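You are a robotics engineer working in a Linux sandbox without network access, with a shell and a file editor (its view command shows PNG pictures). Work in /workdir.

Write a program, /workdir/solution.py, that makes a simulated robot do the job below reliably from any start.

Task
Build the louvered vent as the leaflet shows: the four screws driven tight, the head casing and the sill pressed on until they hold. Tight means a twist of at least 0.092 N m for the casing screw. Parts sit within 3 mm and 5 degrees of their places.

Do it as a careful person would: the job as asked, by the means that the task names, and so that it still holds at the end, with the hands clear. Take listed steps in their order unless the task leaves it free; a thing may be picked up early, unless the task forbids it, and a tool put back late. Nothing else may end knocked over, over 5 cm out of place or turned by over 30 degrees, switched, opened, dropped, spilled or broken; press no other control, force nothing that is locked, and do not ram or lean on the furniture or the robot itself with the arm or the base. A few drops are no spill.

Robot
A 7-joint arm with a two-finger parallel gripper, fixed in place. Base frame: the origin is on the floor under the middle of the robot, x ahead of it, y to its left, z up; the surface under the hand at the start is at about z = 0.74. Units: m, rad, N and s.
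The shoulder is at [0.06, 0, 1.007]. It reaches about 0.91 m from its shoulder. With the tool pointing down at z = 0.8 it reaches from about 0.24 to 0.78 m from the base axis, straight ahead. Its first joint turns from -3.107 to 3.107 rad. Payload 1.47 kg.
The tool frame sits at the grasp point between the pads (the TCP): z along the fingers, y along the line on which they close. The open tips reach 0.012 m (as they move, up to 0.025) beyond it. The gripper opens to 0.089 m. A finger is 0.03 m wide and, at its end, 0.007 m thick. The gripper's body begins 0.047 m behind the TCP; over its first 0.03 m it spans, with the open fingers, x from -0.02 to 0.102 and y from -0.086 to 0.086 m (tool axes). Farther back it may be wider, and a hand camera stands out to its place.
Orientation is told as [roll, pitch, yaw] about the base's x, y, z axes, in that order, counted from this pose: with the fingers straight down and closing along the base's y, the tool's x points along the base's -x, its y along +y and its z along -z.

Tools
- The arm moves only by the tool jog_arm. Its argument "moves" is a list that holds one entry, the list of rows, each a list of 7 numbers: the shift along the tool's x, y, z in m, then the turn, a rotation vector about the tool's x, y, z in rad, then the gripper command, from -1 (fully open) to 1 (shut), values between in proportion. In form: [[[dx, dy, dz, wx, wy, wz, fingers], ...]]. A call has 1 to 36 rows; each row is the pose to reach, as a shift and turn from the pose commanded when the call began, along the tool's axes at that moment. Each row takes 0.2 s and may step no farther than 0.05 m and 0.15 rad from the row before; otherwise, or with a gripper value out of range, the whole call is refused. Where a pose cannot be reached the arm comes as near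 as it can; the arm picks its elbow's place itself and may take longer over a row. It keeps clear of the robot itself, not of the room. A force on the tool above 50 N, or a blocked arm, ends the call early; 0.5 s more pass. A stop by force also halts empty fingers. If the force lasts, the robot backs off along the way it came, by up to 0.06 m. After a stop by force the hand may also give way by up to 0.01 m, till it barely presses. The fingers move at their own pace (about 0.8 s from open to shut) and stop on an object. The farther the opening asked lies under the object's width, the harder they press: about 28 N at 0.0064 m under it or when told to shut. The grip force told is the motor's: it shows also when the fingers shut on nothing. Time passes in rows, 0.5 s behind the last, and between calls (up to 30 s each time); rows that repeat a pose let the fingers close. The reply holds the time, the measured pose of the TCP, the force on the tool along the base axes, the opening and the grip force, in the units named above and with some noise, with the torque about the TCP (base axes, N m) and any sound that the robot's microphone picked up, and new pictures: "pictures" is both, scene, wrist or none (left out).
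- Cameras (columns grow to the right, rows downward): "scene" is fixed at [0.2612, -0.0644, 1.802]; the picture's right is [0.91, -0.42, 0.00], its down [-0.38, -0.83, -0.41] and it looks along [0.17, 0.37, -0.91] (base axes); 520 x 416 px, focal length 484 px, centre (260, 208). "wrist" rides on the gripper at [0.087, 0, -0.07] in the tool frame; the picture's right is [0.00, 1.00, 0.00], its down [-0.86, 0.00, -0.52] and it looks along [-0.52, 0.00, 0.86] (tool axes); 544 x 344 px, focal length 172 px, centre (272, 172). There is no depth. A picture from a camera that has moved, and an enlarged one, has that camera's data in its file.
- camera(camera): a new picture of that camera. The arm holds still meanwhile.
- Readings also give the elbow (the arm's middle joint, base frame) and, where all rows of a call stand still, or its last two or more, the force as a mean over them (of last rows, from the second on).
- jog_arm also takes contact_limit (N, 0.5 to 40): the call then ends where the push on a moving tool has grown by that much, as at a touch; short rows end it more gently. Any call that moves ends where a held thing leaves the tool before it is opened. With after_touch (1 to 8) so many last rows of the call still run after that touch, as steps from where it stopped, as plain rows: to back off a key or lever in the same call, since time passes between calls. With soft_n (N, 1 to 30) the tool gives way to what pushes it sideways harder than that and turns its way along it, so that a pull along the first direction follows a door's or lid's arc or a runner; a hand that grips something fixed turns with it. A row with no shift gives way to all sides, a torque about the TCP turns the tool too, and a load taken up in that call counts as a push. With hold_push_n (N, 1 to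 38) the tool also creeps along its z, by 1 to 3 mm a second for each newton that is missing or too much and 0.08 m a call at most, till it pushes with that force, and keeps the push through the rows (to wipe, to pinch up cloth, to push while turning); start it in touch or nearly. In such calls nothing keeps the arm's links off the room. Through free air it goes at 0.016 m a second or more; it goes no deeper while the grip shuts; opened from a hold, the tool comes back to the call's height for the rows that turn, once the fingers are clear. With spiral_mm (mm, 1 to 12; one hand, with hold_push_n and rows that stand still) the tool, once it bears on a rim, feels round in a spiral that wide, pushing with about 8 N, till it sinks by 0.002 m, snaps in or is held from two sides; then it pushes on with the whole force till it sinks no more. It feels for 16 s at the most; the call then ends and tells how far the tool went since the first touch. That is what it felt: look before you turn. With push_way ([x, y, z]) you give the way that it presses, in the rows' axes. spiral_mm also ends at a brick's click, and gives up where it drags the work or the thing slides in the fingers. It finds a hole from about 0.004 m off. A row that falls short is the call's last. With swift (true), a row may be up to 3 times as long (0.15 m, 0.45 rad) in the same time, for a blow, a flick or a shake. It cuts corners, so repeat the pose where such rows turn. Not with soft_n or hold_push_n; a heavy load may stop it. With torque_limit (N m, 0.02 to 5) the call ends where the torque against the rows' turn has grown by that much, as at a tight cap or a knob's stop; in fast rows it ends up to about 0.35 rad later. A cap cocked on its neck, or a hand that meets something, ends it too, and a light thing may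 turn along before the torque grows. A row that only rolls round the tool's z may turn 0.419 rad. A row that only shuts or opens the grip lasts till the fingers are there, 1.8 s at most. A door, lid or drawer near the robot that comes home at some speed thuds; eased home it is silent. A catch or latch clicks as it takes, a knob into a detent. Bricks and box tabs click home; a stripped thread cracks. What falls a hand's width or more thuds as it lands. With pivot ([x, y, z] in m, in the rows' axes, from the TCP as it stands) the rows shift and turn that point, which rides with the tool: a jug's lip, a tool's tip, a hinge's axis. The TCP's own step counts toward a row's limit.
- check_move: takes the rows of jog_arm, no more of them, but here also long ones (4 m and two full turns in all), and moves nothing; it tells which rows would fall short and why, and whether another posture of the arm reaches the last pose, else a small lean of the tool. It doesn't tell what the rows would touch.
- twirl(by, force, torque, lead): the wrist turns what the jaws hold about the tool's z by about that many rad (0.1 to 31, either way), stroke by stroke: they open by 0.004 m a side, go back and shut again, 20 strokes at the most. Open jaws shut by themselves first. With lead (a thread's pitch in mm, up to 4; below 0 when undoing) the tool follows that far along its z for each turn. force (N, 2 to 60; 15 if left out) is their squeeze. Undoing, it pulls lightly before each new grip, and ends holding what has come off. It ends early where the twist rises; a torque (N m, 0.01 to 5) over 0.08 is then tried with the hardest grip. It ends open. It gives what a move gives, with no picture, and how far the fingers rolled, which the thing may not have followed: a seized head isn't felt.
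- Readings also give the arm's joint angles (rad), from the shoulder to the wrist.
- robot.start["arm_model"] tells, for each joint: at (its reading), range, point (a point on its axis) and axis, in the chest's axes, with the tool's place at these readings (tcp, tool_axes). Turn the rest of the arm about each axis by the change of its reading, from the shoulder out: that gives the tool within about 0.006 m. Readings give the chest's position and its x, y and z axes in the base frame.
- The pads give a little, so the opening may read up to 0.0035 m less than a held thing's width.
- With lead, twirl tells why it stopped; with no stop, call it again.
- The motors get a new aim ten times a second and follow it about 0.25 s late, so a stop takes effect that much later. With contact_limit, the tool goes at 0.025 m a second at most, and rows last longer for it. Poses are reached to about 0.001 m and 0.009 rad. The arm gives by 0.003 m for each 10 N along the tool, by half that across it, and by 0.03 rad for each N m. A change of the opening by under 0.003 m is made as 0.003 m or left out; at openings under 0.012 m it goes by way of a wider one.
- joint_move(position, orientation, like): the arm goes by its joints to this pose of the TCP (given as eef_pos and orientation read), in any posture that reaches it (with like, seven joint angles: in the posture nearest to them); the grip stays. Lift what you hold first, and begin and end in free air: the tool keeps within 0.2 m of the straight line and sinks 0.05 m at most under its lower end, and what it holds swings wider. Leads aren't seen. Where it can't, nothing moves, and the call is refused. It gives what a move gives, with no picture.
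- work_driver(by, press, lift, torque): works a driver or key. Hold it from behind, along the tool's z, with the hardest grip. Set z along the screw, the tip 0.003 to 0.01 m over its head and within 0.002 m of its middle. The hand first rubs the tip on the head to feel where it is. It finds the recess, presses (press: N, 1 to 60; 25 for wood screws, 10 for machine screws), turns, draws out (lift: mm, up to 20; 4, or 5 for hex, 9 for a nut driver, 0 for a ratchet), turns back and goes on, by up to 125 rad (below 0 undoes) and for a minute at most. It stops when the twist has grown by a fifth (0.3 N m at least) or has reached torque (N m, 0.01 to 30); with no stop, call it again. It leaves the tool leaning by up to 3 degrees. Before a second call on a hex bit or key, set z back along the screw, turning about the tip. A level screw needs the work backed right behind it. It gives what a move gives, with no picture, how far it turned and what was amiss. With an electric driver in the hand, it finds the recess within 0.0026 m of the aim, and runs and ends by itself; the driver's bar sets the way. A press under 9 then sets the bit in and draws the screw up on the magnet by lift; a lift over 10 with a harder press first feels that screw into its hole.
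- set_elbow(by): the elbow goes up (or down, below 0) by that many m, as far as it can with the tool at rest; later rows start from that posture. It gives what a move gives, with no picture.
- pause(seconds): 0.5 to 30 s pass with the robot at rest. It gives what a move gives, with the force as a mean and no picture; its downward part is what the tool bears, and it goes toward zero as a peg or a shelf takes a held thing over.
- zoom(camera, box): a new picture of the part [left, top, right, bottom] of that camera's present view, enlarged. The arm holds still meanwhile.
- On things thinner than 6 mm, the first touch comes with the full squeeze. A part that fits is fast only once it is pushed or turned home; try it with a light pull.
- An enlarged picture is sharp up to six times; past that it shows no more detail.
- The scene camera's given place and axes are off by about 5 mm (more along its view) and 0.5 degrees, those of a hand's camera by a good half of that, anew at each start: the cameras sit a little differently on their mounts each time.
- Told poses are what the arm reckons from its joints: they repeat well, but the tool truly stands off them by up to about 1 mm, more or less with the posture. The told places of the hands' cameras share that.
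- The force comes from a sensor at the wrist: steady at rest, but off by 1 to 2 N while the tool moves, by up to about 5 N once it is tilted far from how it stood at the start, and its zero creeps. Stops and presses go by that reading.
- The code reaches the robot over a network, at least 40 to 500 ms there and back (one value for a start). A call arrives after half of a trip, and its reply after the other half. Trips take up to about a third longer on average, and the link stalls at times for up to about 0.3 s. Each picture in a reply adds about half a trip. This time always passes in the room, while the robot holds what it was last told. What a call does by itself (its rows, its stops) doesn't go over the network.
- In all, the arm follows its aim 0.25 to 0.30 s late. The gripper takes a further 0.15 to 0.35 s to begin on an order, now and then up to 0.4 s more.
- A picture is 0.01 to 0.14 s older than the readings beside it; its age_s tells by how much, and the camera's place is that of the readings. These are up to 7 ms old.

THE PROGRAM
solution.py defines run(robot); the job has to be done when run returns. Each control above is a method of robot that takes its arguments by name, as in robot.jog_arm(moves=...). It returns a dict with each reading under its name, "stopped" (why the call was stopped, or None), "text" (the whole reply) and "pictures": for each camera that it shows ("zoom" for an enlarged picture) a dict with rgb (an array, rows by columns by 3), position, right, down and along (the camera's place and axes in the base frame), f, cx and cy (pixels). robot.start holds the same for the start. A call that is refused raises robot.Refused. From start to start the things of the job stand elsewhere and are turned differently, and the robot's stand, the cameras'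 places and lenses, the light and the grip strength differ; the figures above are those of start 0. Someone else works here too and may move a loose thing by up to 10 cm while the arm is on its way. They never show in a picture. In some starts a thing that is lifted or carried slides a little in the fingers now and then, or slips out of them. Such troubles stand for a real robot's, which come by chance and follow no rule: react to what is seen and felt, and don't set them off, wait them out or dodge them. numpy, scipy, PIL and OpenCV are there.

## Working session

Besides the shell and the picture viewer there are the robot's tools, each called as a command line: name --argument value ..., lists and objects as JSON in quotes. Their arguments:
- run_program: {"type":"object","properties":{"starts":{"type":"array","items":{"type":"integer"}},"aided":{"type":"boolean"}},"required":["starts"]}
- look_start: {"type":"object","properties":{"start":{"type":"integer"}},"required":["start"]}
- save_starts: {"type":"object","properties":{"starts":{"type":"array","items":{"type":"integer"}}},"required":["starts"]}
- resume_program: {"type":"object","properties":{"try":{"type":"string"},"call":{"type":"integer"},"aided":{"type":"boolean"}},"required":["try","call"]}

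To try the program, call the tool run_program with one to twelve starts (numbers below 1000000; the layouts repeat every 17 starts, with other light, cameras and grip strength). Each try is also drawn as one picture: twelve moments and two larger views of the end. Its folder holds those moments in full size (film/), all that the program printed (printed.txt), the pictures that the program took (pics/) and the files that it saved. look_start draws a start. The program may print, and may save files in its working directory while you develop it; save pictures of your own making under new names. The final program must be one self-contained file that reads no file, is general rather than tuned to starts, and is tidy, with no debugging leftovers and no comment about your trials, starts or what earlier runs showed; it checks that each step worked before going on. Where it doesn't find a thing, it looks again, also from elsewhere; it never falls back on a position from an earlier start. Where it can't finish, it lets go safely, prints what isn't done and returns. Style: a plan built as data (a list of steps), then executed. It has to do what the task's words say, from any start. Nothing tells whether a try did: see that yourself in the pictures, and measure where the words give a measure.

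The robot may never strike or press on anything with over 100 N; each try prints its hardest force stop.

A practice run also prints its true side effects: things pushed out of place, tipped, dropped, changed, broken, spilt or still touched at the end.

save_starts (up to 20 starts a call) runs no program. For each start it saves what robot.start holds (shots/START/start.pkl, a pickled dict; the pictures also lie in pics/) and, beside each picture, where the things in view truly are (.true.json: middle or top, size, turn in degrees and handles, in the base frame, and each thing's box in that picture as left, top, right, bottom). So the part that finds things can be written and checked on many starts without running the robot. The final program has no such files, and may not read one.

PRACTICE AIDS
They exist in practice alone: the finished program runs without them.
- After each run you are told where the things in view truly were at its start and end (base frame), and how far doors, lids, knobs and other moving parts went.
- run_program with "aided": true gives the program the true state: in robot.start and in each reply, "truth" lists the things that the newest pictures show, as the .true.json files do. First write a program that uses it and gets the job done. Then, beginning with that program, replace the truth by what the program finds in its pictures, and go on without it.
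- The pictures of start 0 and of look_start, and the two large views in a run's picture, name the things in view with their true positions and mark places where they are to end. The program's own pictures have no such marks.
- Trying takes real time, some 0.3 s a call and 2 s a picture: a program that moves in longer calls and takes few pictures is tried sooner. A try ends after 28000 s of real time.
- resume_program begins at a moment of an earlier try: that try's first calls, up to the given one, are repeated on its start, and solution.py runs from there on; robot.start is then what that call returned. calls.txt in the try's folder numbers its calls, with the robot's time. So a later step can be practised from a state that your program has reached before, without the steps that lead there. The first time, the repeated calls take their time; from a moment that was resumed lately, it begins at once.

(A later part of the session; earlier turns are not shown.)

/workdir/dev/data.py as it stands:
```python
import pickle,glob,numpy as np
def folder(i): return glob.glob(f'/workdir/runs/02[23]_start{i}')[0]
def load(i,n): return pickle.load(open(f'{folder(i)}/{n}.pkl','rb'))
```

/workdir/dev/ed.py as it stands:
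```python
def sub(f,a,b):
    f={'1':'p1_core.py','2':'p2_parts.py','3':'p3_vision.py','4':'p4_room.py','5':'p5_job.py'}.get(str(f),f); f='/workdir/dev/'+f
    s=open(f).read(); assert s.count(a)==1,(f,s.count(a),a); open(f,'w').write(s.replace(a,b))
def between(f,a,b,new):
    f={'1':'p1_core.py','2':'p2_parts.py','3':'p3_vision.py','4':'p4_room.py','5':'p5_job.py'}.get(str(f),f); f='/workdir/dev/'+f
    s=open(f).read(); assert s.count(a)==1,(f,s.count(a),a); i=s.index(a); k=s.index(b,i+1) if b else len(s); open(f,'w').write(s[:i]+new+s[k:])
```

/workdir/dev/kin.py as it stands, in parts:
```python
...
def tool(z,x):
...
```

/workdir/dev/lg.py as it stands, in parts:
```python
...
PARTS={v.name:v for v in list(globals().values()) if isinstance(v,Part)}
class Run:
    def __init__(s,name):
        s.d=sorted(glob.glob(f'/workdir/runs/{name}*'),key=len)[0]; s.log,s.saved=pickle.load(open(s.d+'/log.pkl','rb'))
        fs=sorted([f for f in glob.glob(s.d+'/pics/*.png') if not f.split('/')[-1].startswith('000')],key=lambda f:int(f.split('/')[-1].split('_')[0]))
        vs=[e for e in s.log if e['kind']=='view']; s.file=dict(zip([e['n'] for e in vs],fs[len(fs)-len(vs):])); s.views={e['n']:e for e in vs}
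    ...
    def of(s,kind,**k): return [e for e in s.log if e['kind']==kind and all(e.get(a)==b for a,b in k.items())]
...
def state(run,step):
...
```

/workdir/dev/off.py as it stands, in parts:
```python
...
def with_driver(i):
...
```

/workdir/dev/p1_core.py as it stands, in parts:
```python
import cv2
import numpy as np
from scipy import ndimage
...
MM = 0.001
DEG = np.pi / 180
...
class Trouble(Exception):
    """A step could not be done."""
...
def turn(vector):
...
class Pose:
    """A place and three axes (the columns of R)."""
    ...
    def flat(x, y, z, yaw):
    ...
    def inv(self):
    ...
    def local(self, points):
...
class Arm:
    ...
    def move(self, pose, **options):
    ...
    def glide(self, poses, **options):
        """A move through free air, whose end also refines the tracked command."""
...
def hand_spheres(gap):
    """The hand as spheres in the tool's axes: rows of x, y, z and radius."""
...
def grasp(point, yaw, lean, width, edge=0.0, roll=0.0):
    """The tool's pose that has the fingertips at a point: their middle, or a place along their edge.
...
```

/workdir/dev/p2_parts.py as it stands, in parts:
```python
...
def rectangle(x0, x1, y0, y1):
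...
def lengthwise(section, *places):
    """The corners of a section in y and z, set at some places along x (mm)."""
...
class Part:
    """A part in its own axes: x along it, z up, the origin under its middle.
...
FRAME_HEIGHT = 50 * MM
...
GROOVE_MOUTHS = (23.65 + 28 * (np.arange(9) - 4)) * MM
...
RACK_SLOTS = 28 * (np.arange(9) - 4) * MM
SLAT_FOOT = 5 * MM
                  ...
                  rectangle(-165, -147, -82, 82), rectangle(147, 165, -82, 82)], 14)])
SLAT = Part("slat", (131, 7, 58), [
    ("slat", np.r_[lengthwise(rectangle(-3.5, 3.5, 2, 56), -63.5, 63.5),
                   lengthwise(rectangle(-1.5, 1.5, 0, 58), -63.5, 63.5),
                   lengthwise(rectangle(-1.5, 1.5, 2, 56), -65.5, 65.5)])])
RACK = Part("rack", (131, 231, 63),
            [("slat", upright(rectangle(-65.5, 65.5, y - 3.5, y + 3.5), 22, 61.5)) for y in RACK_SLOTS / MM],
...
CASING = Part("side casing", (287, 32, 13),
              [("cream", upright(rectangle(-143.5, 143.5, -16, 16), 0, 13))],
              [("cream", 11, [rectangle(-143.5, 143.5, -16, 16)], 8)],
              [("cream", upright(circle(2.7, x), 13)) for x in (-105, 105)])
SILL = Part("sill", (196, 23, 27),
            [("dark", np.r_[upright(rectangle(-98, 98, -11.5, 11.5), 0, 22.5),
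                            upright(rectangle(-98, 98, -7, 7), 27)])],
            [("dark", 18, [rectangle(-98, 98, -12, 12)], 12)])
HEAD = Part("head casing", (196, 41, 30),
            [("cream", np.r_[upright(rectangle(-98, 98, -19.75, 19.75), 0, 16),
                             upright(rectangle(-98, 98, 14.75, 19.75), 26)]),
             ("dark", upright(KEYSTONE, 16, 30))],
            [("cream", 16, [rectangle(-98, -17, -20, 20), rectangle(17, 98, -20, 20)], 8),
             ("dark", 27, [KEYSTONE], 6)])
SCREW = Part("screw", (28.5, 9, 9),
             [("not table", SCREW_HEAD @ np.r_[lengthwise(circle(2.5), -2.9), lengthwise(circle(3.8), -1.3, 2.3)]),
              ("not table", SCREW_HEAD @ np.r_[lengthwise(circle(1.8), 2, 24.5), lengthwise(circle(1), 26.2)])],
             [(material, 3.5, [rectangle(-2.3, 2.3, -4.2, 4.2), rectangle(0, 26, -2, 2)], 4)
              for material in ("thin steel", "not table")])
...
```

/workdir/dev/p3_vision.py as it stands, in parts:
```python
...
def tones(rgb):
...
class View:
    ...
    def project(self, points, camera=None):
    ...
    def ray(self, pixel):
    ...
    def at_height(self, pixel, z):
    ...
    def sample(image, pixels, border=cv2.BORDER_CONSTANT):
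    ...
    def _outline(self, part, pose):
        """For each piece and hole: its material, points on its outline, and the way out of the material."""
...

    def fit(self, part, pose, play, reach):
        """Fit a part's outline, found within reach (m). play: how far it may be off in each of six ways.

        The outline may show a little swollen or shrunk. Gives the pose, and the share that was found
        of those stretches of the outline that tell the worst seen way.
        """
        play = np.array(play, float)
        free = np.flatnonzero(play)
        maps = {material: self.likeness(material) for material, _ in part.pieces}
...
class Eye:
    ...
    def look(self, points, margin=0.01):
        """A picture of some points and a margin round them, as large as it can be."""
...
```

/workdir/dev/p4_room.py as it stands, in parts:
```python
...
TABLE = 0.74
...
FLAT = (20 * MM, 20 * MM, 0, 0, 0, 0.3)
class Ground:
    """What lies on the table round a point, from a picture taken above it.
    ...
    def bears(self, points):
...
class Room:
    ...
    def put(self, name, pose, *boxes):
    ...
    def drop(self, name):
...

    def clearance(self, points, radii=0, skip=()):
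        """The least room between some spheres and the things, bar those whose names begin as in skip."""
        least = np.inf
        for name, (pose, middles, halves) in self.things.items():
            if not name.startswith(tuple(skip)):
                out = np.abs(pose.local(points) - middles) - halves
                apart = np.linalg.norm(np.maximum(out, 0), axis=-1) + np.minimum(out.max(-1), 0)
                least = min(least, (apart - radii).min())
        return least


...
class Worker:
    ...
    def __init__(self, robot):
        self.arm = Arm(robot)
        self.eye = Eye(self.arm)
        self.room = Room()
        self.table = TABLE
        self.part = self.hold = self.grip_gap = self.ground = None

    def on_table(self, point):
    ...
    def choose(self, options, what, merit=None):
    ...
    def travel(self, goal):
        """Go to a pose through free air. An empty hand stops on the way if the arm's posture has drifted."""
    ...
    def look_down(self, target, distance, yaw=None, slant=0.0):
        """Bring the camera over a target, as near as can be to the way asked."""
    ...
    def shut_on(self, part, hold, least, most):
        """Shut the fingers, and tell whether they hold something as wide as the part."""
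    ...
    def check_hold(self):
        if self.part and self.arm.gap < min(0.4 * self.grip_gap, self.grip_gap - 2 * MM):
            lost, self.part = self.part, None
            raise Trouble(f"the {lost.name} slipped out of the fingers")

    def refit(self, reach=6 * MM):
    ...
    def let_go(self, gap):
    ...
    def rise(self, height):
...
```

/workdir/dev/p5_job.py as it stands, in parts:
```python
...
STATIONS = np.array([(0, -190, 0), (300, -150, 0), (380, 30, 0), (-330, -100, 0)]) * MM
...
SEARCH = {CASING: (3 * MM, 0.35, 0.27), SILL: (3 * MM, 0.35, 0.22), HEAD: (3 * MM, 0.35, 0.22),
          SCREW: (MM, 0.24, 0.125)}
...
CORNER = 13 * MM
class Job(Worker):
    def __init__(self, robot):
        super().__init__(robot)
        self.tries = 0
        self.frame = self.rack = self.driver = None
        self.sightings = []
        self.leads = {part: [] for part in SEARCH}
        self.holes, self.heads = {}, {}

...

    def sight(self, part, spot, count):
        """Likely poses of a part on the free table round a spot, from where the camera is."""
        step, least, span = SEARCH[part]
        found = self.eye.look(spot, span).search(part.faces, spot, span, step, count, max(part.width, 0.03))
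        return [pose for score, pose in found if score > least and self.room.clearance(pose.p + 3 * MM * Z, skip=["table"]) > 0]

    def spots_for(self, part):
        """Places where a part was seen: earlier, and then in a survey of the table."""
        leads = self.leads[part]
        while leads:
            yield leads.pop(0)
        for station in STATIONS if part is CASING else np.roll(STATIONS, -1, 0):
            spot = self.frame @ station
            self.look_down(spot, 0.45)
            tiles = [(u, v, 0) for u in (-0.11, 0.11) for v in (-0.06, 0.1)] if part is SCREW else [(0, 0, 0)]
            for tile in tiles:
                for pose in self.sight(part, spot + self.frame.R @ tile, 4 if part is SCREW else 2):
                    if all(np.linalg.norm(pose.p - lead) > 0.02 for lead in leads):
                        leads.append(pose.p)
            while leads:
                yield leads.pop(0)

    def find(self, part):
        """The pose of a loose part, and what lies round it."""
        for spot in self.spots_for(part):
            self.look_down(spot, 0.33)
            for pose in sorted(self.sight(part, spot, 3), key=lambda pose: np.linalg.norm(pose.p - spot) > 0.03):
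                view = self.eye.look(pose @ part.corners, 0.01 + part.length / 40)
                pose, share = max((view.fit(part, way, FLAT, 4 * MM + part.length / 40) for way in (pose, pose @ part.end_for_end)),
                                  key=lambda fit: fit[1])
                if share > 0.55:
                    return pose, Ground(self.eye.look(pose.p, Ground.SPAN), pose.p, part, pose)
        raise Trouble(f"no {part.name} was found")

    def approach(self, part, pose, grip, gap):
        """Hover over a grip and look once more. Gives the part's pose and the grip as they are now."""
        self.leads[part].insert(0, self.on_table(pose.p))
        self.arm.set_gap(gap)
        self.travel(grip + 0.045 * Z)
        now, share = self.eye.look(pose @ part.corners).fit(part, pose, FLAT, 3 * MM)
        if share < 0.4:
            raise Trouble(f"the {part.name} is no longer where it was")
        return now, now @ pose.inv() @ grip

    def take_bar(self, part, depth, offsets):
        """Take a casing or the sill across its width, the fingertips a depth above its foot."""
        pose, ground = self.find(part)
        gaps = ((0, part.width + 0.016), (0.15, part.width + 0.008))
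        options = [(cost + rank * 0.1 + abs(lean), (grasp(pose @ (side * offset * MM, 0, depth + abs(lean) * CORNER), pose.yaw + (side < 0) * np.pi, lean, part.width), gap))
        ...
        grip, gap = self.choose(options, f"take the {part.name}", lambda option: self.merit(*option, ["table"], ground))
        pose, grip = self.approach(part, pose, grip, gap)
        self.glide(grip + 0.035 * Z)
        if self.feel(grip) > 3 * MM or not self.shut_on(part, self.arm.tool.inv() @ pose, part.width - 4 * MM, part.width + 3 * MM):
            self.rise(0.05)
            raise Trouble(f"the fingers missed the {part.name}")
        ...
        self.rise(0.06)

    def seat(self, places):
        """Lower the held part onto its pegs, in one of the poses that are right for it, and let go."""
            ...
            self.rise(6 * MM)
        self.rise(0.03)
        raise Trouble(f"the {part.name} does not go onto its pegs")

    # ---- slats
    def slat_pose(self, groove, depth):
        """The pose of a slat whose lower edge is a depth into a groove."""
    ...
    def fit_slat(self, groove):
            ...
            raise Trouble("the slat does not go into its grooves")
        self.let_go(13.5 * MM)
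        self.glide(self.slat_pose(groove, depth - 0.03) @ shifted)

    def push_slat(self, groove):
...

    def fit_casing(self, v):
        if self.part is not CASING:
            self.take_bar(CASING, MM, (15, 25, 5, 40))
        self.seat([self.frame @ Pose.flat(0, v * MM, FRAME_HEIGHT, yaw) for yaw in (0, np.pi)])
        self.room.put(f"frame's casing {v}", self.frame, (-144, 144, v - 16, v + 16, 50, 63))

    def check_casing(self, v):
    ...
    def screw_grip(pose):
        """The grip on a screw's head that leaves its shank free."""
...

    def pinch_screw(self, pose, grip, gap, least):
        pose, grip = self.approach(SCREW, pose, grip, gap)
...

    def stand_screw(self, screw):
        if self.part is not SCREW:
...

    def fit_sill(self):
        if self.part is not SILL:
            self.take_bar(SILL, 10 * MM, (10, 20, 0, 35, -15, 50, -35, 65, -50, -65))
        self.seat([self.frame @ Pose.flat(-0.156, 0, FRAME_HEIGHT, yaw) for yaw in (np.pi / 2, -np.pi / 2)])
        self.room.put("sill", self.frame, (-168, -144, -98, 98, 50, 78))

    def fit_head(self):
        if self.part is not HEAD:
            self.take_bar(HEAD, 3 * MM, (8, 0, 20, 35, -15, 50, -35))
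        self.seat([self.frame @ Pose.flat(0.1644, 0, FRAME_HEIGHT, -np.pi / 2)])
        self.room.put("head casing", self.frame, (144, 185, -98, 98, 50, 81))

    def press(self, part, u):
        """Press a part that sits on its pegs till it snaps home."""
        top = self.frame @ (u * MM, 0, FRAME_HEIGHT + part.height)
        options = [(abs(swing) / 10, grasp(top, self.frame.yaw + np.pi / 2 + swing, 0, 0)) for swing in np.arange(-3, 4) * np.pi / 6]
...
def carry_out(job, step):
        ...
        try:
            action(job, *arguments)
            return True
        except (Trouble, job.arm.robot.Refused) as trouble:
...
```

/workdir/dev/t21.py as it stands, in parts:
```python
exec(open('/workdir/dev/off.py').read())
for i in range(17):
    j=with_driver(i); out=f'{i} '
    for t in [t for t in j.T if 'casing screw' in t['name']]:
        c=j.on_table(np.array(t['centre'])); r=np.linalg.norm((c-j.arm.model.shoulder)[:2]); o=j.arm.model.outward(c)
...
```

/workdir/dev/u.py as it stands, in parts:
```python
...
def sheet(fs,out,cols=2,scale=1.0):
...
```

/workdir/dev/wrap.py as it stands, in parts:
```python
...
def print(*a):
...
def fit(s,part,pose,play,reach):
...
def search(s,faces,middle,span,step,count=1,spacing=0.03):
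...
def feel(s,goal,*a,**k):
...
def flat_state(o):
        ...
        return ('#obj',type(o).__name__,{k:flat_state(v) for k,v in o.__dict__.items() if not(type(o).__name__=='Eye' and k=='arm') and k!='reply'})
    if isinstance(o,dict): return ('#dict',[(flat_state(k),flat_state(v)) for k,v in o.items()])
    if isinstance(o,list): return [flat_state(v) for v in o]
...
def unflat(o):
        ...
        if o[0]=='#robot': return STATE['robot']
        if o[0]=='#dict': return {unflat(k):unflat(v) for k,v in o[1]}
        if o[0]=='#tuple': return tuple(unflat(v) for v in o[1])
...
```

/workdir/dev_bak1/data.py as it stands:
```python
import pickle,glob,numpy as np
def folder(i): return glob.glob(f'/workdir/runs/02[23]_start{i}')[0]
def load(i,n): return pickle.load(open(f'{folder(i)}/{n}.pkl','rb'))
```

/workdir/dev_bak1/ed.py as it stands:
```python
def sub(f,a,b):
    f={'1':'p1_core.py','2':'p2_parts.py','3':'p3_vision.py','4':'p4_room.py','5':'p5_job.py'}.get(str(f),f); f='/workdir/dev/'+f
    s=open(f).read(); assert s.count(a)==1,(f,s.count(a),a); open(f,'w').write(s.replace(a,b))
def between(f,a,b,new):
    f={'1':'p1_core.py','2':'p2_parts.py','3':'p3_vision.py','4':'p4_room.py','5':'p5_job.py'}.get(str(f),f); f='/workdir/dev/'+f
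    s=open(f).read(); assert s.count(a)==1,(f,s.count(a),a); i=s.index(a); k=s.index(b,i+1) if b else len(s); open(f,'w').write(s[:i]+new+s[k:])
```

View /workdir/start0/pics/000_scene.png

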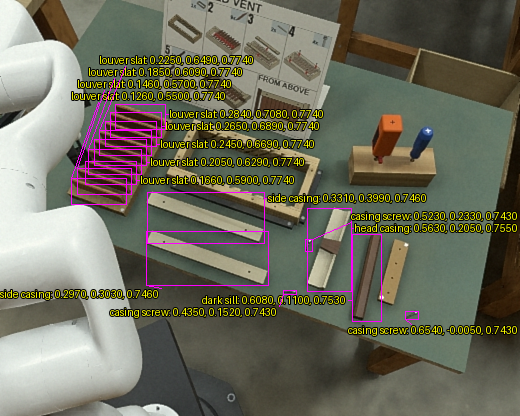

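```bash
cd /workdir/dev; cat > /tmp/e.py <<'EOF'
from ed import *
sub(4,'''    def clearance(self, points, radii=0, skip=()):''','''    def low_boxes(self):
        """The corners of each box that stands less than a hand high on the table."""
        signs = np.array([(x, y, z) for x in (-1, 1) for y in (-1, 1) for z in (-1, 1)])
        boxes = [pose @ (middle + signs * half) for pose, middles, halves in self.things.values()
                 for middle, half in zip(middles, halves)]
        return [corners for corners in boxes if np.abs(corners[:, 2] - TABLE).max() < 0.1]

    def clearance(self, points, radii=0, skip=()):''')
between(5,'''    def sight(self, part, spot, count):''','''    def spots_for''','''    def sight(self, part, spot, count):
        """Likely poses of a part on the free table round a spot, from where the camera is."""
        step, least, span = SEARCH[part]
        found = self.eye.look(spot, span).search(part.faces, spot, span, step, count, max(part.width, 0.03))
        return [pose for score, pose in found
                if score > least and self.room.clearance(pose.p + 3 * MM * Z, skip=["table", "litter"]) > 0]

''')
between(5,'''    def find(self, part):''','''    def approach(''','''    def find(self, part):
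        """The pose of a loose part. What lies round it is noted in self.ground."""
        self.ground = None
        for spot in self.spots_for(part):
            self.look_down(spot, 0.33)
            for pose in sorted(self.sight(part, spot, 3), key=lambda pose: np.linalg.norm(pose.p - spot) > 0.03):
                view = self.eye.look(pose @ part.corners, 0.01 + part.length / 40)
                fits = [view.fit(part, way, FLAT, 4 * MM + part.length / 40) for way in (pose, pose @ part.end_for_end)]
                pose, share = max(fits, key=lambda fit: fit[1])
                if share > 0.55:
                    known = self.room.low_boxes() + [pose @ corners for _, corners in part.pieces]
                    self.ground = Ground(self.eye.look(pose.p, Ground.SPAN), pose.p, known)
                    return pose
        raise Trouble(f"no {part.name} was found")

''')
between(5,'''    def take_bar(''','''        pose, grip = self.approach(part, pose, grip, gap)
        self.glide(grip + 0.035''','''    def take_bar(self, part, depth, offsets, places):
        """Take a casing or the sill across its width, the fingertips a depth above its foot."""
        def merit(option):
            hold = option[0].inv() @ pose
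            return min(self.merit(*option, ["table"]),
                       max(self.merit(place @ hold.inv(), part.width + 0.012, ["frame"]) for place in places))

        pose, options = self.find(part), []
        for (rank, offset), side, lean, slack in product(enumerate(offsets), (1, -1), (0, 0.3), (0.016, 0.008)):
            grip = grasp(pose @ (side * offset * MM, 0, depth + lean * CORNER), pose.yaw + (side < 0) * np.pi,
                         lean, part.width)
            options.append((0.1 * rank + lean + 20 * (0.016 - slack), (grip, part.width + slack)))
        grip, gap = self.choose(options, f"take the {part.name}", merit)
''')
sub(1,'import cv2\n','from itertools import product\n\nimport cv2\n')
between(5,'''    def fit_casing(''','''        self.room.put(f"frame's casing''','''    def fit_casing(self, v):
        places = [self.frame @ Pose.flat(0, v * MM, FRAME_HEIGHT, yaw) for yaw in (0, np.pi)]
        if self.part is not CASING:
            self.take_bar(CASING, MM, (15, 25, 5, 40), places)
        self.seat(places)
''')
between(5,'''    def fit_sill(''','''    def press(''','''    def fit_sill(self):
        places = [self.frame @ Pose.flat(-0.156, 0, FRAME_HEIGHT, yaw) for yaw in (np.pi / 2, -np.pi / 2)]
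        if self.part is not SILL:
            self.take_bar(SILL, 10 * MM, (10, 20, 0, 35, -15, 50, -35, 65, -50, -65), places)
        self.seat(places)
        self.room.put("sill", self.frame, (-168, -144, -98, 98, 50, 78))

    def fit_head(self):
        places = [self.frame @ Pose.flat(0.1644, 0, FRAME_HEIGHT, -np.pi / 2)]
        if self.part is not HEAD:
            self.take_bar(HEAD, 3 * MM, (8, 0, 20, 35, -15, 50, -35), places)
        self.seat(places)
        self.room.put("head casing", self.frame, (144, 185, -98, 98, 50, 81))

''')
between(5,'''    def pinch_screw(''','''    def stand_screw(''','''    def pinch_screw(self, pose, grip, gap, least, skew=0.0):
        """Take a screw off the table. The jaws turn one that lies askew between them."""
        pose, grip = self.approach(SCREW, pose, grip, gap)
        self.glide(grip + 10 * MM * Z)
        short = self.feel(grip - 3 * MM * Z, 2, 2 * MM) - 3 * MM
        self.arm.move(self.arm.aim + MM * Z)
        hold = self.arm.tool.inv() @ (Pose(pose.p + short * Z, turn(Z * skew) @ pose.R))
        if short > 3.5 * MM or not self.shut_on(SCREW, hold, least, gap - 3 * MM):
            self.rise(0.04)
            raise Trouble("the fingers missed the screw")
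        self.hold.p[1] = 0
        self.leads[SCREW].pop(0)
        self.rise(0.01)

    def head_merit(self, pose, gap=0.02):
        return self.merit(self.screw_grip(pose), gap, ["table"])

    def take_screw(self):
        """Take a screw by its head; one that lies awkwardly is first shifted to where there is room."""
        for _ in range(5):
            pose = self.find(SCREW)
            for gap in (0.02, 0.015):
                if self.head_merit(pose, gap) > 0.3:
                    return self.pinch_screw(pose, self.screw_grip(pose), gap, 6.5 * MM)
            options = []
            for skew, way, lean, slack in product((0, 25, -25, 50, -50, 90), (0, 180), (0, 20, -20, 40, 55), (11, 6)):
                across = abs(np.sin(skew * DEG))
                point, gap = pose @ (0.0115 * across * X), SCREW.width + slack * MM + 0.02 * across
                for edge in [-CORNER * np.sign(lean)] if lean else [0, -0.01, 0.01]:
                    grip = grasp(point, pose.yaw + (skew + way) * DEG, lean * DEG, SCREW.width, edge)
                    cost = 0.7 * across + abs(lean) / 250 + 5 * abs(edge) + 0.02 * (11 - slack)
                    options.append((cost, (grip, gap, skew * DEG * (skew < 90))))
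            grip, gap, skew = self.choose(options, "take the screw", lambda option: self.merit(*option[:2], ["table"]))
            self.pinch_screw(pose, grip, gap, 3 * MM, skew)
            self.shift_screw(pose)
        raise Trouble("the screw does not come to lie where it can be taken")

    def shift_screw(self, origin):
        """Lay the held screw down close by, so that its head can be taken; else nearer to the robot."""
        gap = self.grip_gap + 0.008

        def merit(option):
            pose, final = option
            if not self.ground.bears(pose @ (2 * SCREW.bulk)):
                return -1.0
            worth = min(self.ground.clearance(pose @ SCREW.bulk, 0.008),
                        self.room.clearance(pose @ SCREW.bulk, 0.008, ["table", "litter"])) / 0.015
            if worth > 0:
                worth = min(worth, self.merit(pose @ self.hold.inv(), gap, ["table"]))
            return min(worth, self.head_merit(pose) - 0.3) if final and worth > 0 else worth

        options, front = [], self.frame @ STATIONS[0]
        for dx, dy, yaw in product(*[np.linspace(-0.12, 0.12, 9)] * 2, np.arange(-6, 6) * np.pi / 6):
            pose = Pose.flat(*(origin.p + (dx, dy, 0)), (self.arm.aim @ self.hold).yaw + yaw)
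            options += [(3 * np.hypot(dx, dy) + abs(yaw) / 20, (pose, True)),
                        (1.5 + 5 * np.linalg.norm(pose.p - front) + abs(yaw) / 20, (pose, False))]
        self.lay_down(self.choose(options, "lay the screw down", merit)[0], gap)

    def lay_down(self, pose, gap):
        part, goal = self.part, pose @ self.hold.inv()
        self.travel(goal + 0.01 * Z)
        self.feel(goal - 3 * MM * Z, 2.5, 2 * MM)
        self.let_go(gap)
        self.rise(0.045)
        self.leads[part].insert(0, pose.p)

''')
sub(5,'''            self.rise(0.03)
            self.lay_down()
            raise Trouble("the screw does not go into its hole")''','''            self.rise(0.03)
            raise Trouble("the screw does not go into its hole")''')
sub(5,'''        self.let_go(13.5 * MM)
''','''        self.let_go(13.5 * MM)
        self.room.put("frame's louvers", self.frame, (-147, GROOVE_MOUTHS[groove] / MM, -64, 64, 0, 50))
''')
sub(5,'''        try:
            action(job, *arguments)''','''        job.ground = None
        try:
            action(job, *arguments)''')
sub(5,'''            return self.pinch_screw(pose, self.screw_grip(pose), gap, 6.5 * MM)''','''            return self.pinch_screw(pose, self.screw_grip(pose), gap, 6.5 * MM)''')
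sub(4,'''            lost, self.part = self.part, None
''','''            lost, self.part = self.part, None
            self.leads[lost].insert(0, self.on_table(self.arm.tool @ self.hold @ lost.bulk.mean(0)))
''')
sub(4,'''        self.table = TABLE
''','''        self.table = TABLE
        self.leads = defaultdict(list)
''')
sub(5,'''        self.leads = {part: [] for part in SEARCH}
''','')
sub(1,'from itertools','from collections import defaultdict\nfrom itertools')
sub('wrap.py',"    if isinstance(o,dict): return","    if isinstance(o,defaultdict): return ('#dd',[(flat_state(k),flat_state(v)) for k,v in o.items()])\n    if type(o).__name__=='Ground': return None\n    if isinstance(o,dict): return")
sub('wrap.py',"        if o[0]=='#dict'","        if o[0]=='#dd': return defaultdict(list,{unflat(k):unflat(v) for k,v in o[1]})\n        if o[0]=='#dict'")
sub('lg.py',"        if o[0]=='#dict'","        if o[0]=='#dd': return defaultdict(list,{unflat(k):unflat(v) for k,v in o[1]})\n        if o[0]=='#dict'")
EOF
cp /tmp/e.py e_.py; python3 e_.py && python3 mk.py && cat sl.py; python3 - <<'EOF'
import sys; sys.argv=['x']
__name__='x'; exec(open('/workdir/dev/lg.py').read())
for name in ('033_start1','033_start5','033_start7','033_start0','032_start1'):
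    r=Run(name); print(name,[(e['n'],e['part'][:4],e['tag'][0]) for e in r.of('held')][:30])
EOF
```

```text
import sys,re,glob,numpy as np
for d in sorted(glob.glob(f'/workdir/runs/{sys.argv[1]}*')):
    ref=None; out=[]; n=0
    for l in open(d+'/log.txt'):
        m=re.match(r'\[(\d+)\] +TRUTH (\w+) (.*) d\(tool\) \[(.*)\] tilt (\d+) exp (\d+) dyaw (\S+) gap (\S+)',l)
        if m:
            v=np.array(m[4].split(),float)
            if m[2]=='shut': ref=v; n+=1; y0=int(m[7]); g0=m[8]
            elif ref is not None and (np.abs((v-ref)[[0,2]]).max()>2 or (abs(int(m[7]))>1 and m[3]!='screw')):
                out.append(f'[{m[1]}] {m[3]} {np.round(v-ref,1)} tilt {m[5]}/{m[6]} dyaw {m[7]} gap {g0}>{m[8]}'); ref=v
        if 'slipped' in l: out.append(l.strip())
    print(d[-7:],n,'carries'); [print('   ',o) for o in out]
033_start1 [(45, 'slat', 's'), (48, 'slat', 'r'), (63, 'slat', 's'), (66, 'slat', 'r'), (86, 'slat', 's'), (89, 'slat', 'r'), (104, 'slat', 's'), (107, 'slat', 'r'), (122, 'slat', 's'), (125, 'slat', 'r'), (144, 'slat', 's'), (147, 'slat', 'r'), (166, 'slat', 's'), (169, 'slat', 'r'), (188, 'slat', 's'), (191, 'slat', 'r'), (218, 'slat', 's'), (221, 'slat', 'r'), (260, 'side', 's'), (264, 'side', 'r'), (286, 'side', 's'), (290, 'side', 'r'), (328, 'scre', 's'), (349, 'scre', 's'), (372, 'scre', 's'), (376, 'scre', 'r'), (396, 'scre', 's'), (413, 'scre', 's'), (433, 'scre', 's'), (436, 'scre', 'r')]
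033_start5 [(48, 'slat', 's'), (51, 'slat', 'r'), (66, 'slat', 's'), (69, 'slat', 'r'), (89, 'slat', 's'), (92, 'slat', 'r'), (125, 'slat', 's'), (128, 'slat', 'r'), (146, 'slat', 'r'), (164, 'slat', 'r'), (182, 'slat', 'r')]
033_start7 [(45, 'slat', 's'), (48, 'slat', 'r'), (63, 'slat', 's'), (66, 'slat', 'r'), (86, 'slat', 's'), (89, 'slat', 'r'), (104, 'slat', 's'), (107, 'slat', 'r'), (122, 'slat', 's')]Traceback (most recent call last):
  File "<stdin>", line 4, in <module>
  File "<string>", line 8, in __init__
IndexError: list index out of range
```

```bash
cd /workdir/dev; ls ../runs | tail -14; python3 sl.py 033; python3 sl.py 032; S=0.75 python3 lg.py 3 033_start1 104 107 125 033_start5 89 92 128 033_start7 86 89 107
```

```text
029_start0
030_start0
031_start0
032_start0
032_start1
032_start2
033_start1
033_start3
033_start4
033_start5
033_start6
033_start7
034_start0
035_start0
_start1 19 carries
    [107] slat [ 4.2 -0.4  6.3] tilt 45/45 dyaw -0 gap 7.0>6.6
    [330] PRINT stand screw 1: the screw slipped out of the fingers
    [398] PRINT stand screw 2: the screw slipped out of the fingers
_start3 21 carries
_start4 16 carries
_start5 4 carries
    [92] slat [12.6  0.2 11. ] tilt 46/45 dyaw -0 gap 6.8>6.8
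_start6 19 carries
_start7 5 carries
    [89] slat [3.8 1.1 6.2] tilt 45/45 dyaw 0 gap 6.7>6.7
    [123] PRINT slat 5: the slat slipped out of the fingers
_start0 0 carries
_start1 0 carries
_start2 0 carries
```

View /workdir/pics/a.png

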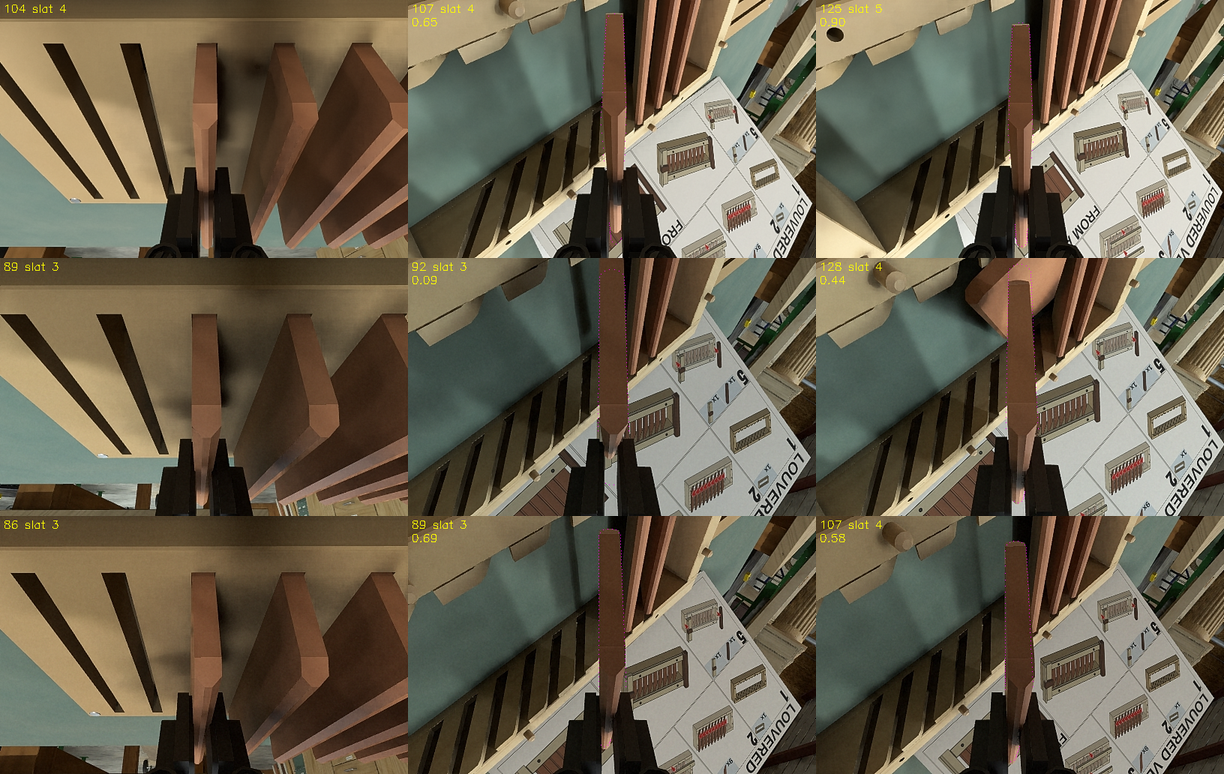

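```bash
cd /workdir/dev; cat > t22.py <<'EOF'
__name__='x'; exec(open('/workdir/dev/lg.py').read())
r=Run('033_start5'); a=r.view(89).rgb[100:344,200:544]; b=r.view(128).rgb[0:122,180:352]
r2=Run('035_start0')
ims=[cv2.resize(a,(688,488),interpolation=cv2.INTER_CUBIC),cv2.resize(b,(688,488),interpolation=cv2.INTER_CUBIC)]
sheet(ims,'/workdir/pics/a.png',2,1)
EOF
python3 t22.py
```

```text
(no output)
```

View /workdir/pics/a.png

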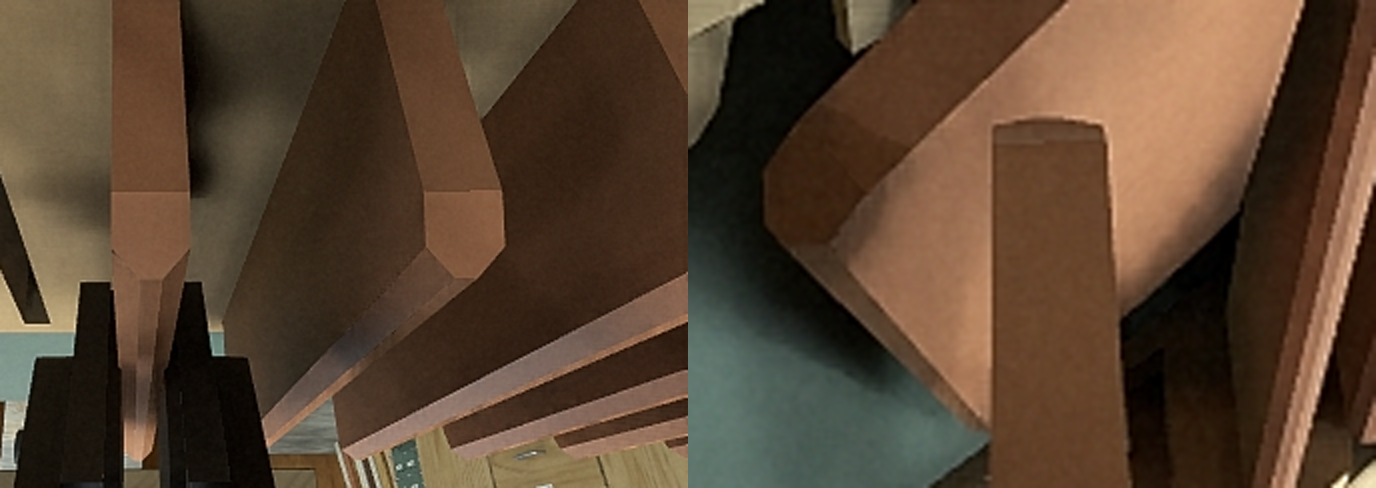

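```bash
cd /workdir/dev; cat > t22.py <<'EOF'
__name__='x'; exec(open('/workdir/dev/lg.py').read())
r=Run('033_start5'); v=r.view(89); j=state('033_start5','slat 3')
print(j.rack.local(v.camera.p)*1000)
for slot in (1,3):
  S=j.rack@Pose((0,RACK_SLOTS[slot],SLAT_FOOT))
  c=S.local(v.camera.p); sg=np.sign(c[1])
  for px,y in (((424,191),3.5),((502,191),-3.5),((426,247),3.5),((504,245),-3.5),((455,278),1.2),((476,278),-1.2),((268,445),-1.2)):
    d=S.R.T@v.ray(np.array(px)/2+(200,100)-0.25); t=(sg*y*MM-c[1])/d[1]; print(slot,px,(c+t*d)*1000)
EOF
python3 t22.py | head -8;python3 t22.py | tail -7
```

```text
[-116.9  -56.7   84.3]
1 (424, 191) [-164.1    3.5  105.5]
1 (502, 191) [-165.2   -3.5  106. ]
1 (426, 247) [-166.1    3.5  101.3]
1 (504, 245) [-167.1   -3.5  102. ]
1 (455, 278) [-167.2    1.2   99.1]
1 (476, 278) [-168.5   -1.2   99.6]
1 (268, 445) [-265.7   -1.2  100.3]
3 (424, 191) [-66.7  -3.5  51.5]
3 (502, 191) [-66.3   3.5  51.3]
3 (426, 247) [-64.7  -3.5  55.9]
3 (504, 245) [-64.3   3.5  55.5]
3 (455, 278) [-63.7  -1.2  58.3]
3 (476, 278) [-62.6   1.2  57.9]
3 (268, 445) [39.5  1.2 57.1]
```

```bash
cd /workdir/dev; cat > e_.py <<'EOF'
from ed import *
between(2,'SLAT = Part(','RACK = Part','''SLAT = Part("slat", (131, 7, 58), [
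    ("slat", np.r_[lengthwise(rectangle(-3.5, 3.5, 7, 51), -65.5, 65.5),
                   lengthwise(rectangle(-3.5, 3.5, 3, 55), -63.5, 63.5),
                   lengthwise(rectangle(-1.2, 1.2, 0, 58), -62.2, 62.2)])])
''')
sub(3,'''    def fit(self, part, pose, play, reach):''','''    def match(self, part, pose, shifts):
        """How well a part's outline shows after each of some shifts; its most telling stretches count most."""
        falls, motions = [], []
        for material, points, normals in self._outline(part, pose):
            likeness, points = self.likeness(material), pose @ points
            pixels = self.project(points + shifts[:, None])
            inside, outside = (self.sample(likeness, pixels + step * normals, cv2.BORDER_REPLICATE) for step in (-2, 2))
            falls.append(np.clip(inside - outside, 0, 0.6) / 0.6)
            motions.append(np.column_stack([((self.project(points + MM * way) - self.project(points)) * normals).sum(1)
                                            for way in (pose.x, pose.z)]))
        motions = np.vstack(motions)
        say = (motions @ np.linalg.inv(motions.T @ motions + 0.1 * np.eye(2)) * motions).sum(1)
        return np.hstack(falls) @ say / say.sum()

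    def fit(self, part, pose, play, reach):''')
EOF
python3 e_.py; cat > t23.py <<'EOF'
__name__='x'; exec(open('/workdir/dev/lg.py').read())
import os
from collections import defaultdict
rng=np.random.default_rng(0)
want=sys.argv[1]; res=[]
def truth_pose(r,e):
    part=PARTS[e['part']]; pose=Pose(*e['tool'])@Pose(*e['hold']); c=pose@((part.bulk.min(0)+part.bulk.max(0))/2)
    ts=[t for t in r.views[e['n']]['truth'] or [] if part.name.split()[-1].replace('screw','casing screw') in t['name'] and 'centre' in t]
    if not ts: return None
    t=min(ts,key=lambda t:np.linalg.norm(c-t['centre'])); d=np.array(t['centre'])-c
    return pose,pose.R.T@d
def refit(view,part,pose,reach):
    ticks=np.arange(-20,20.1,0.5)*MM
    shifts=np.array([a*pose.x+b*pose.z for a in ticks for b in ticks if b<4*MM])
    sc=view.match(part,pose,shifts); k=sc.argmax()
    p2,share=view.fit(part,pose+shifts[k],(2*MM,0.3*MM,2*MM,0,0.01,0),1.5*MM)
    return pose+shifts[k],sc[k],p2,share
for name in sys.argv[2:]:
  for d in sorted(glob.glob(f'/workdir/runs/{name}*')):
    r=Run(os.path.basename(d)); out=[]
    for e in r.of('held',part=want,tag='refit'):
        tp=truth_pose(r,e)
        if tp is None: continue
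        pose,dd=tp; v=r.view(e['n']); part=PARTS[want]
        s=np.array([rng.uniform(-4,4),0,rng.uniform(0,15)])*MM
        if np.linalg.norm(dd)>4*MM: s*=0
        p1,sc,p2,share=refit(v,part,pose@Pose(s),0)
        e1=(pose.local(p1.p)-dd)*1000; e2=(pose.local(p2.p)-dd)*1000
        out.append(f"{e['n']}: {e1[0]:.1f},{e1[2]:.1f} ({sc:.2f}) {e2[0]:.1f},{e2[2]:.1f} ({share:.2f})")
    print(os.path.basename(d),' | '.join(out))
EOF
time python3 t23.py slat 033
```

```text
033_start1 48: -0.2,-0.9 (0.40) -0.8,0.3 (0.40) | 66: -0.2,-1.5 (0.43) 0.6,-1.9 (0.80) | 89: -9.3,16.9 (0.42) -1.3,2.2 (0.40) | 107: -2.6,5.3 (0.62) -2.1,5.0 (0.67) | 125: 0.5,-0.5 (0.49) 1.0,-1.3 (0.90) | 147: 0.6,-2.0 (0.58) 0.6,-2.1 (0.47) | 169: 0.3,-1.7 (0.68) 0.3,-1.8 (0.69) | 191: 1.3,-2.5 (0.69) 1.3,-2.6 (0.69) | 221: -0.3,0.5 (0.63) -0.6,-0.3 (0.61)
033_start3 51: 0.2,1.4 (0.57) 1.1,-0.9 (0.36) | 69: 1.0,-1.8 (0.61) 0.6,-1.4 (0.68) | 92: 6.9,-10.4 (0.51) 2.0,-2.6 (0.45) | 110: 9.0,-11.7 (0.54) 3.9,-3.4 (0.58) | 128: -4.0,7.5 (0.60) 1.0,-0.6 (0.40) | 146: -8.2,13.5 (0.46) -8.4,12.8 (0.26) | 164: 4.8,-7.4 (0.44) 1.3,-1.9 (0.36) | 182: -3.2,5.8 (0.60) -3.0,6.0 (0.47) | 201: 10.3,-15.1 (0.39) 10.0,-14.7 (0.06)
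033_start4 50: -4.5,6.5 (0.58) -4.2,6.1 (0.29) | 68: 9.4,-14.4 (0.47) 9.2,-14.2 (0.09) | 91: -0.4,-0.1 (0.49) 0.2,-0.7 (0.45) | 109: 9.0,-13.0 (0.46) 8.8,-12.6 (0.10) | 127: 3.7,-5.4 (0.33) 0.5,-0.7 (0.62) | 145: 5.9,-9.9 (0.40) 2.5,-3.9 (0.19) | 164: 4.0,-6.3 (0.40) 3.9,-4.8 (0.36) | 183: -1.3,0.6 (0.45) -0.6,-0.8 (0.49) | 202: 0.5,-1.5 (0.53) 0.4,-1.2 (0.22)
033_start5 51: 1.2,-1.4 (0.61) 0.8,-1.2 (0.67) | 69: -1.4,1.5 (0.71) -3.3,1.4 (0.75) | 92: -3.8,-4.2 (0.21) -1.2,1.6 (0.05) | 128: 2.0,-2.6 (0.32) -1.5,-2.0 (0.07) | 146: -0.6,-0.5 (0.33) -2.2,-0.8 (0.50) | 164: -0.6,0.4 (0.29) -0.6,0.6 (0.11) | 182: -1.9,7.1 (0.36) -2.2,7.0 (0.43)
033_start6 50: 0.2,-1.1 (0.57) 0.7,-1.6 (0.42) | 68: -2.7,3.5 (0.47) -3.3,3.3 (0.32) | 91: -0.7,-0.2 (0.46) -1.0,-0.6 (0.68) | 109: -3.5,2.6 (0.61) -2.6,1.5 (0.55) | 127: 0.3,-1.5 (0.65) 1.2,-2.3 (0.63) | 149: -1.8,1.6 (0.57) 0.0,-1.1 (0.17) | 171: -1.1,0.2 (0.57) -0.5,-1.2 (0.20) | 193: 1.3,-3.6 (0.53) -0.4,-1.7 (0.31) | 216: -0.4,-0.3 (0.61) -0.0,-0.8 (0.65)
033_start7 48: 2.2,-4.2 (0.54) -1.5,-0.2 (0.66) | 66: 2.5,-3.3 (0.54) 1.5,-1.8 (0.57) | 89: 2.3,-2.4 (0.61) -0.7,-1.9 (0.67) | 107: 4.2,-6.3 (0.63) 3.0,-6.0 (0.69)
real	0m5.040s
user	0m4.138s
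sys	0m0.394s
```

```bash
cd /workdir/dev; cat > e_.py <<'EOF'
from ed import *
between(3,'''    def match(self''','''    def fit(self''','''    def match(self, part, pose, way, amounts):
        """How well a part's outline shows when it is shifted by some amounts, from 0 to 1."""
        falls, says = [], []
        for material, points, normals in self._outline(part, pose):
            likeness, points = self.likeness(material), pose @ points
            pixels = self.project(points + amounts[:, None, None] * way)
            fall = sum(np.sign(step) * self.sample(likeness, pixels - step * normals, cv2.BORDER_REPLICATE)
                       for step in (-3, -1, 1, 3))
            falls.append(np.tanh(fall))
            says.append(np.abs(((self.project(points + MM * way) - self.project(points)) * normals).sum(1)))
        return np.hstack(falls) @ np.hstack(says) / np.hstack(says).sum() if falls else 0 * amounts

''')
EOF
python3 e_.py; cat > t23.py <<'EOF'
__name__='x'; exec(open('/workdir/dev/lg.py').read())
import os
rng=np.random.default_rng(0)
want=sys.argv[1]; res=[]
def truth_pose(r,e):
    part=PARTS[e['part']]; pose=Pose(*e['tool'])@Pose(*e['hold']); c=pose@((part.bulk.min(0)+part.bulk.max(0))/2)
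    ts=[t for t in r.views[e['n']]['truth'] or [] if part.name.split()[-1].replace('screw','casing screw') in t['name'] and 'centre' in t]
    if not ts: return None
    t=min(ts,key=lambda t:np.linalg.norm(c-t['centre'])); d=np.array(t['centre'])-c
    return pose,pose.R.T@d
for name in sys.argv[2:]:
  for d in sorted(glob.glob(f'/workdir/runs/{name}*')):
    r=Run(os.path.basename(d)); out=[]
    for e in r.of('held',part=want):
        tp=truth_pose(r,e)
        if tp is None or e['tag']=='shut' and want=='slat': continue
        pose,dd=tp; v=r.view(e['n']); part=PARTS[want]
        am=np.arange(-25,25,0.25)*MM
        sc=v.match(part,pose,-pose.z,am); k=sc.argmax(); second=sc[np.abs(am-am[k])>3*MM].max()
        out.append(f"{e['n']}{e['tag'][0]}: {am[k]*1000:.1f}/{-dd[2]*1000:.1f} ({sc[k]*100:.0f} {second*100:.0f})")
    print(os.path.basename(d),' | '.join(out))
EOF
for p in slat "side casing" sill "head casing" driver screw; do echo $p; python3 t23.py "$p" 033; done
```

```text
slat
033_start1 48r: -1.2/-0.5 (34 19) | 66r: -1.2/0.2 (20 7) | 89r: -0.8/0.3 (36 17) | 107r: 7.8/7.3 (49 34) | 125r: 1.0/-0.1 (31 27) | 147r: -1.2/-1.0 (38 24) | 169r: -1.8/-0.7 (39 26) | 191r: 1.0/2.4 (40 30) | 221r: -2.5/-0.1 (43 29)
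033_start3 51r: 0.0/0.0 (47 11) | 69r: 0.0/-0.2 (51 10) | 92r: 0.2/-0.6 (40 6) | 110r: -0.5/1.0 (39 13) | 128r: -1.0/-0.2 (50 13) | 146r: -1.2/0.2 (37 18) | 164r: -0.5/-0.3 (36 9) | 182r: -1.2/-0.6 (38 11) | 201r: -0.8/0.2 (27 8)
033_start4 50r: 3.8/2.2 (42 18) | 68r: 1.0/0.2 (38 12) | 91r: 1.2/1.1 (47 13) | 109r: 1.2/1.0 (36 16) | 127r: 1.5/1.2 (38 14) | 145r: 1.2/0.2 (48 12) | 164r: 2.0/0.7 (52 14) | 183r: 2.0/0.5 (36 17) | 202r: 1.0/0.1 (45 15)
033_start5 51r: 1.0/-0.1 (54 12) | 69r: 1.8/-0.4 (58 12) | 92r: 1.5/15.8 (12 8) | 128r: 13.8/0.4 (13 12) | 146r: 3.0/0.3 (27 6) | 164r: 4.5/-0.2 (33 12) | 182r: 4.8/-0.0 (23 12)
033_start6 50r: 1.8/0.8 (50 20) | 68r: 1.2/0.6 (50 27) | 91r: 1.8/-0.0 (49 22) | 109r: 0.8/0.3 (58 14) | 127r: 1.0/0.6 (58 13) | 149r: 0.2/0.7 (46 23) | 171r: -0.5/0.2 (47 24) | 193r: -1.0/0.1 (44 28) | 216r: 1.8/0.2 (62 17)
033_start7 48r: 2.3/0.8 (46 15) | 66r: 0.5/0.3 (44 12) | 89r: 7.0/7.1 (38 15) | 107r: 0.8/0.3 (47 17)
side casing
033_start1 260s: 2.5/-0.6 (74 67) | 264r: 2.5/-0.4 (77 67) | 286s: 2.3/-1.0 (85 77) | 290r: 1.8/-0.5 (80 74)
033_start3 230s: 2.0/-0.7 (80 70) | 234r: 4.5/0.0 (60 56) | 253s: 2.8/-0.3 (82 75) | 256r: 3.0/-0.3 (84 76)
033_start4 231s: 1.5/-0.9 (64 51) | 234r: 1.5/-0.8 (63 52) | 265s: 0.5/-0.7 (80 74) | 268r: 0.2/-0.4 (74 67)
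033_start5 
033_start6 243s: 0.2/0.1 (79 73) | 246r: 0.2/0.6 (77 72) | 269s: 2.3/-0.6 (86 78) | 273r: 2.8/-0.6 (76 69)
033_start7 
sill
033_start1 
033_start3 544s: 0.5/-1.0 (81 72) | 547r: 10.5/0.0 (52 49)
033_start4 
033_start5 
033_start6 
033_start7 
head casing
033_start1 
033_start3 595s: 0.5/-0.5 (38 18) | 598r: 1.0/-0.4 (38 25)
033_start4 
033_start5 
033_start6 
033_start7 
driver
033_start1 
033_start3 
033_start4 
033_start5 
033_start6 
033_start7 
screw
033_start1 328s: 0.8/1.8 (29 18) | 349s: -0.5/0.1 (30 9) | 372s: -1.5/0.6 (52 21) | 376r: -10.5/1.3 (5 4) | 396s: 0.0/1.3 (32 4) | 413s: 0.8/1.2 (22 12) | 433s: -2.3/0.5 (51 19) | 436r: 24.8/1.4 (1 1) | 454s: -1.0/0.1 (36 9) | 474s: -2.0/0.7 (46 18) | 477r: -6.2/1.2 (34 9)
033_start3 281s: -11.0/1.5 (46 43) | 301s: 1.2/1.7 (45 15) | 304r: -2.8/1.7 (47 11) | 322s: -2.0/1.1 (20 10) | 342s: 0.2/1.8 (38 15) | 345r: -3.3/2.1 (1 1) | 365s: -11.0/0.7 (9 8) | 387s: 2.0/1.5 (41 13) | 390r: -2.5/1.1 (31 6) | 422s: 12.5/1.9 (23 14) | 442s: 0.8/1.7 (35 7) | 445r: -3.8/0.8 (31 4)
033_start4 301s: 0.5/1.8 (41 8) | 305r: -9.2/2.4 (11 2) | 326s: 0.5/0.1 (31 5) | 347s: -1.2/1.1 (37 18) | 350r: -20.0/-0.3 (0 0) | 370s: 0.2/0.9 (27 13) | 390s: 0.2/0.6 (39 10) | 393r: -6.0/0.5 (28 6)
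033_start5 
033_start6 298s: 0.0/0.9 (24 4) | 319s: -2.3/1.5 (40 13) | 323r: -11.8/2.2 (8 3) | 341s: 0.0/0.8 (42 5) | 361s: -2.8/1.6 (45 17) | 364r: -9.0/0.7 (19 14) | 386s: -0.2/0.6 (32 14) | 406s: -2.5/0.3 (44 14) | 409r: -6.2/0.4 (32 5) | 428s: 0.0/0.9 (26 5) | 449s: -2.5/1.4 (47 18)
033_start7 
```

```bash
cd /workdir/dev; cat > t24.py <<'EOF'
import sys; sys.argv=['x']
exec(open('/workdir/dev/off.py').read())
j=with_driver(0); j.room.drop('litter')
for g in (4,8):
  j.room.put("frame's louvers", j.frame, (-147, GROOVE_MOUTHS[g-1] / MM, -64, 64, 0, 47))
  for zg in (45,38):
    for lean in (-30,-20,20,40,50):
      out=[]
      for off in (0,0.025):
        grip=grasp(np.array((-off,0,zg*MM)),(lean<0)*np.pi,lean*DEG,SLAT.width); S=hand_spheres(0.0135)
        out.append([int(j.room.clearance((j.slat_pose(g,d*MM)@grip)@S[:,:3],S[:,3],['leaflet','driver','stand','hand','rack'])*1000) for d in (16,20,24,28)])
      print(g,zg,lean,out)
r=Run('033_start5'); v=r.view(89); j=state('033_start5','slat 3')
g=v.tones[...,2]
for row in (100,130,160):
    xs=np.flatnonzero(g[row,:230]<np.median(g[row,:230])-0.55); runs=np.split(xs,np.flatnonzero(np.diff(xs)>1)+1)
    print([np.round([j.rack.local(v.at_height(np.array([x,row]),j.table+0.022))[1]*1000 for x in (q[0]-0.5,q[-1]+0.5)],1) for q in runs if len(q)>3])
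EOF
python3 t24.py
```

```text
4 45 -30 [[22, 20, 18, 17], [12, 9, 6, 3]]
4 45 -20 [[23, 23, 22, 22], [18, 15, 12, 10]]
4 45 20 [[23, 23, 22, 22], [18, 15, 12, 10]]
4 45 40 [[12, 10, 8, 6], [6, 4, 1, -1]]
4 45 50 [[2, 0, -1, -2], [0, -2, -5, -7]]
4 38 -30 [[19, 17, 16, 13], [7, 4, 1, 0]]
4 38 -20 [[22, 22, 22, 23], [13, 10, 8, 5]]
4 38 20 [[22, 22, 22, 23], [13, 10, 8, 5]]
4 38 40 [[8, 7, 5, 3], [2, 0, -3, -6]]
4 38 50 [[0, -2, -3, -5], [-4, -7, -10, -12]]
8 45 -30 [[7, 4, 2, 0], [3, 2, 1, -2]]
8 45 -20 [[9, 6, 3, 0], [4, 2, 1, 0]]
8 45 20 [[9, 6, 3, 0], [4, 2, 1, 0]]
8 45 40 [[6, 3, 0, -1], [3, 2, -1, -3]]
8 45 50 [[5, 2, 0, -3], [3, 0, -3, -3]]
8 38 -30 [[2, 0, -2, -4], [2, -1, -2, -4]]
8 38 -20 [[4, 1, -1, -4], [1, 1, -1, -4]]
8 38 20 [[4, 1, -1, -4], [1, 1, -1, -4]]
8 38 40 [[1, -1, -4, -3], [0, -3, -4, -3]]
8 38 50 [[0, -2, -4, -4], [-2, -3, -4, -4]]
[array([-118.8, -110.9]), array([-88.8, -80.9])]
[array([-118.6, -110.9]), array([-89., -81.])]
[array([-118.7, -110.9]), array([-88.9, -80.8])]
```

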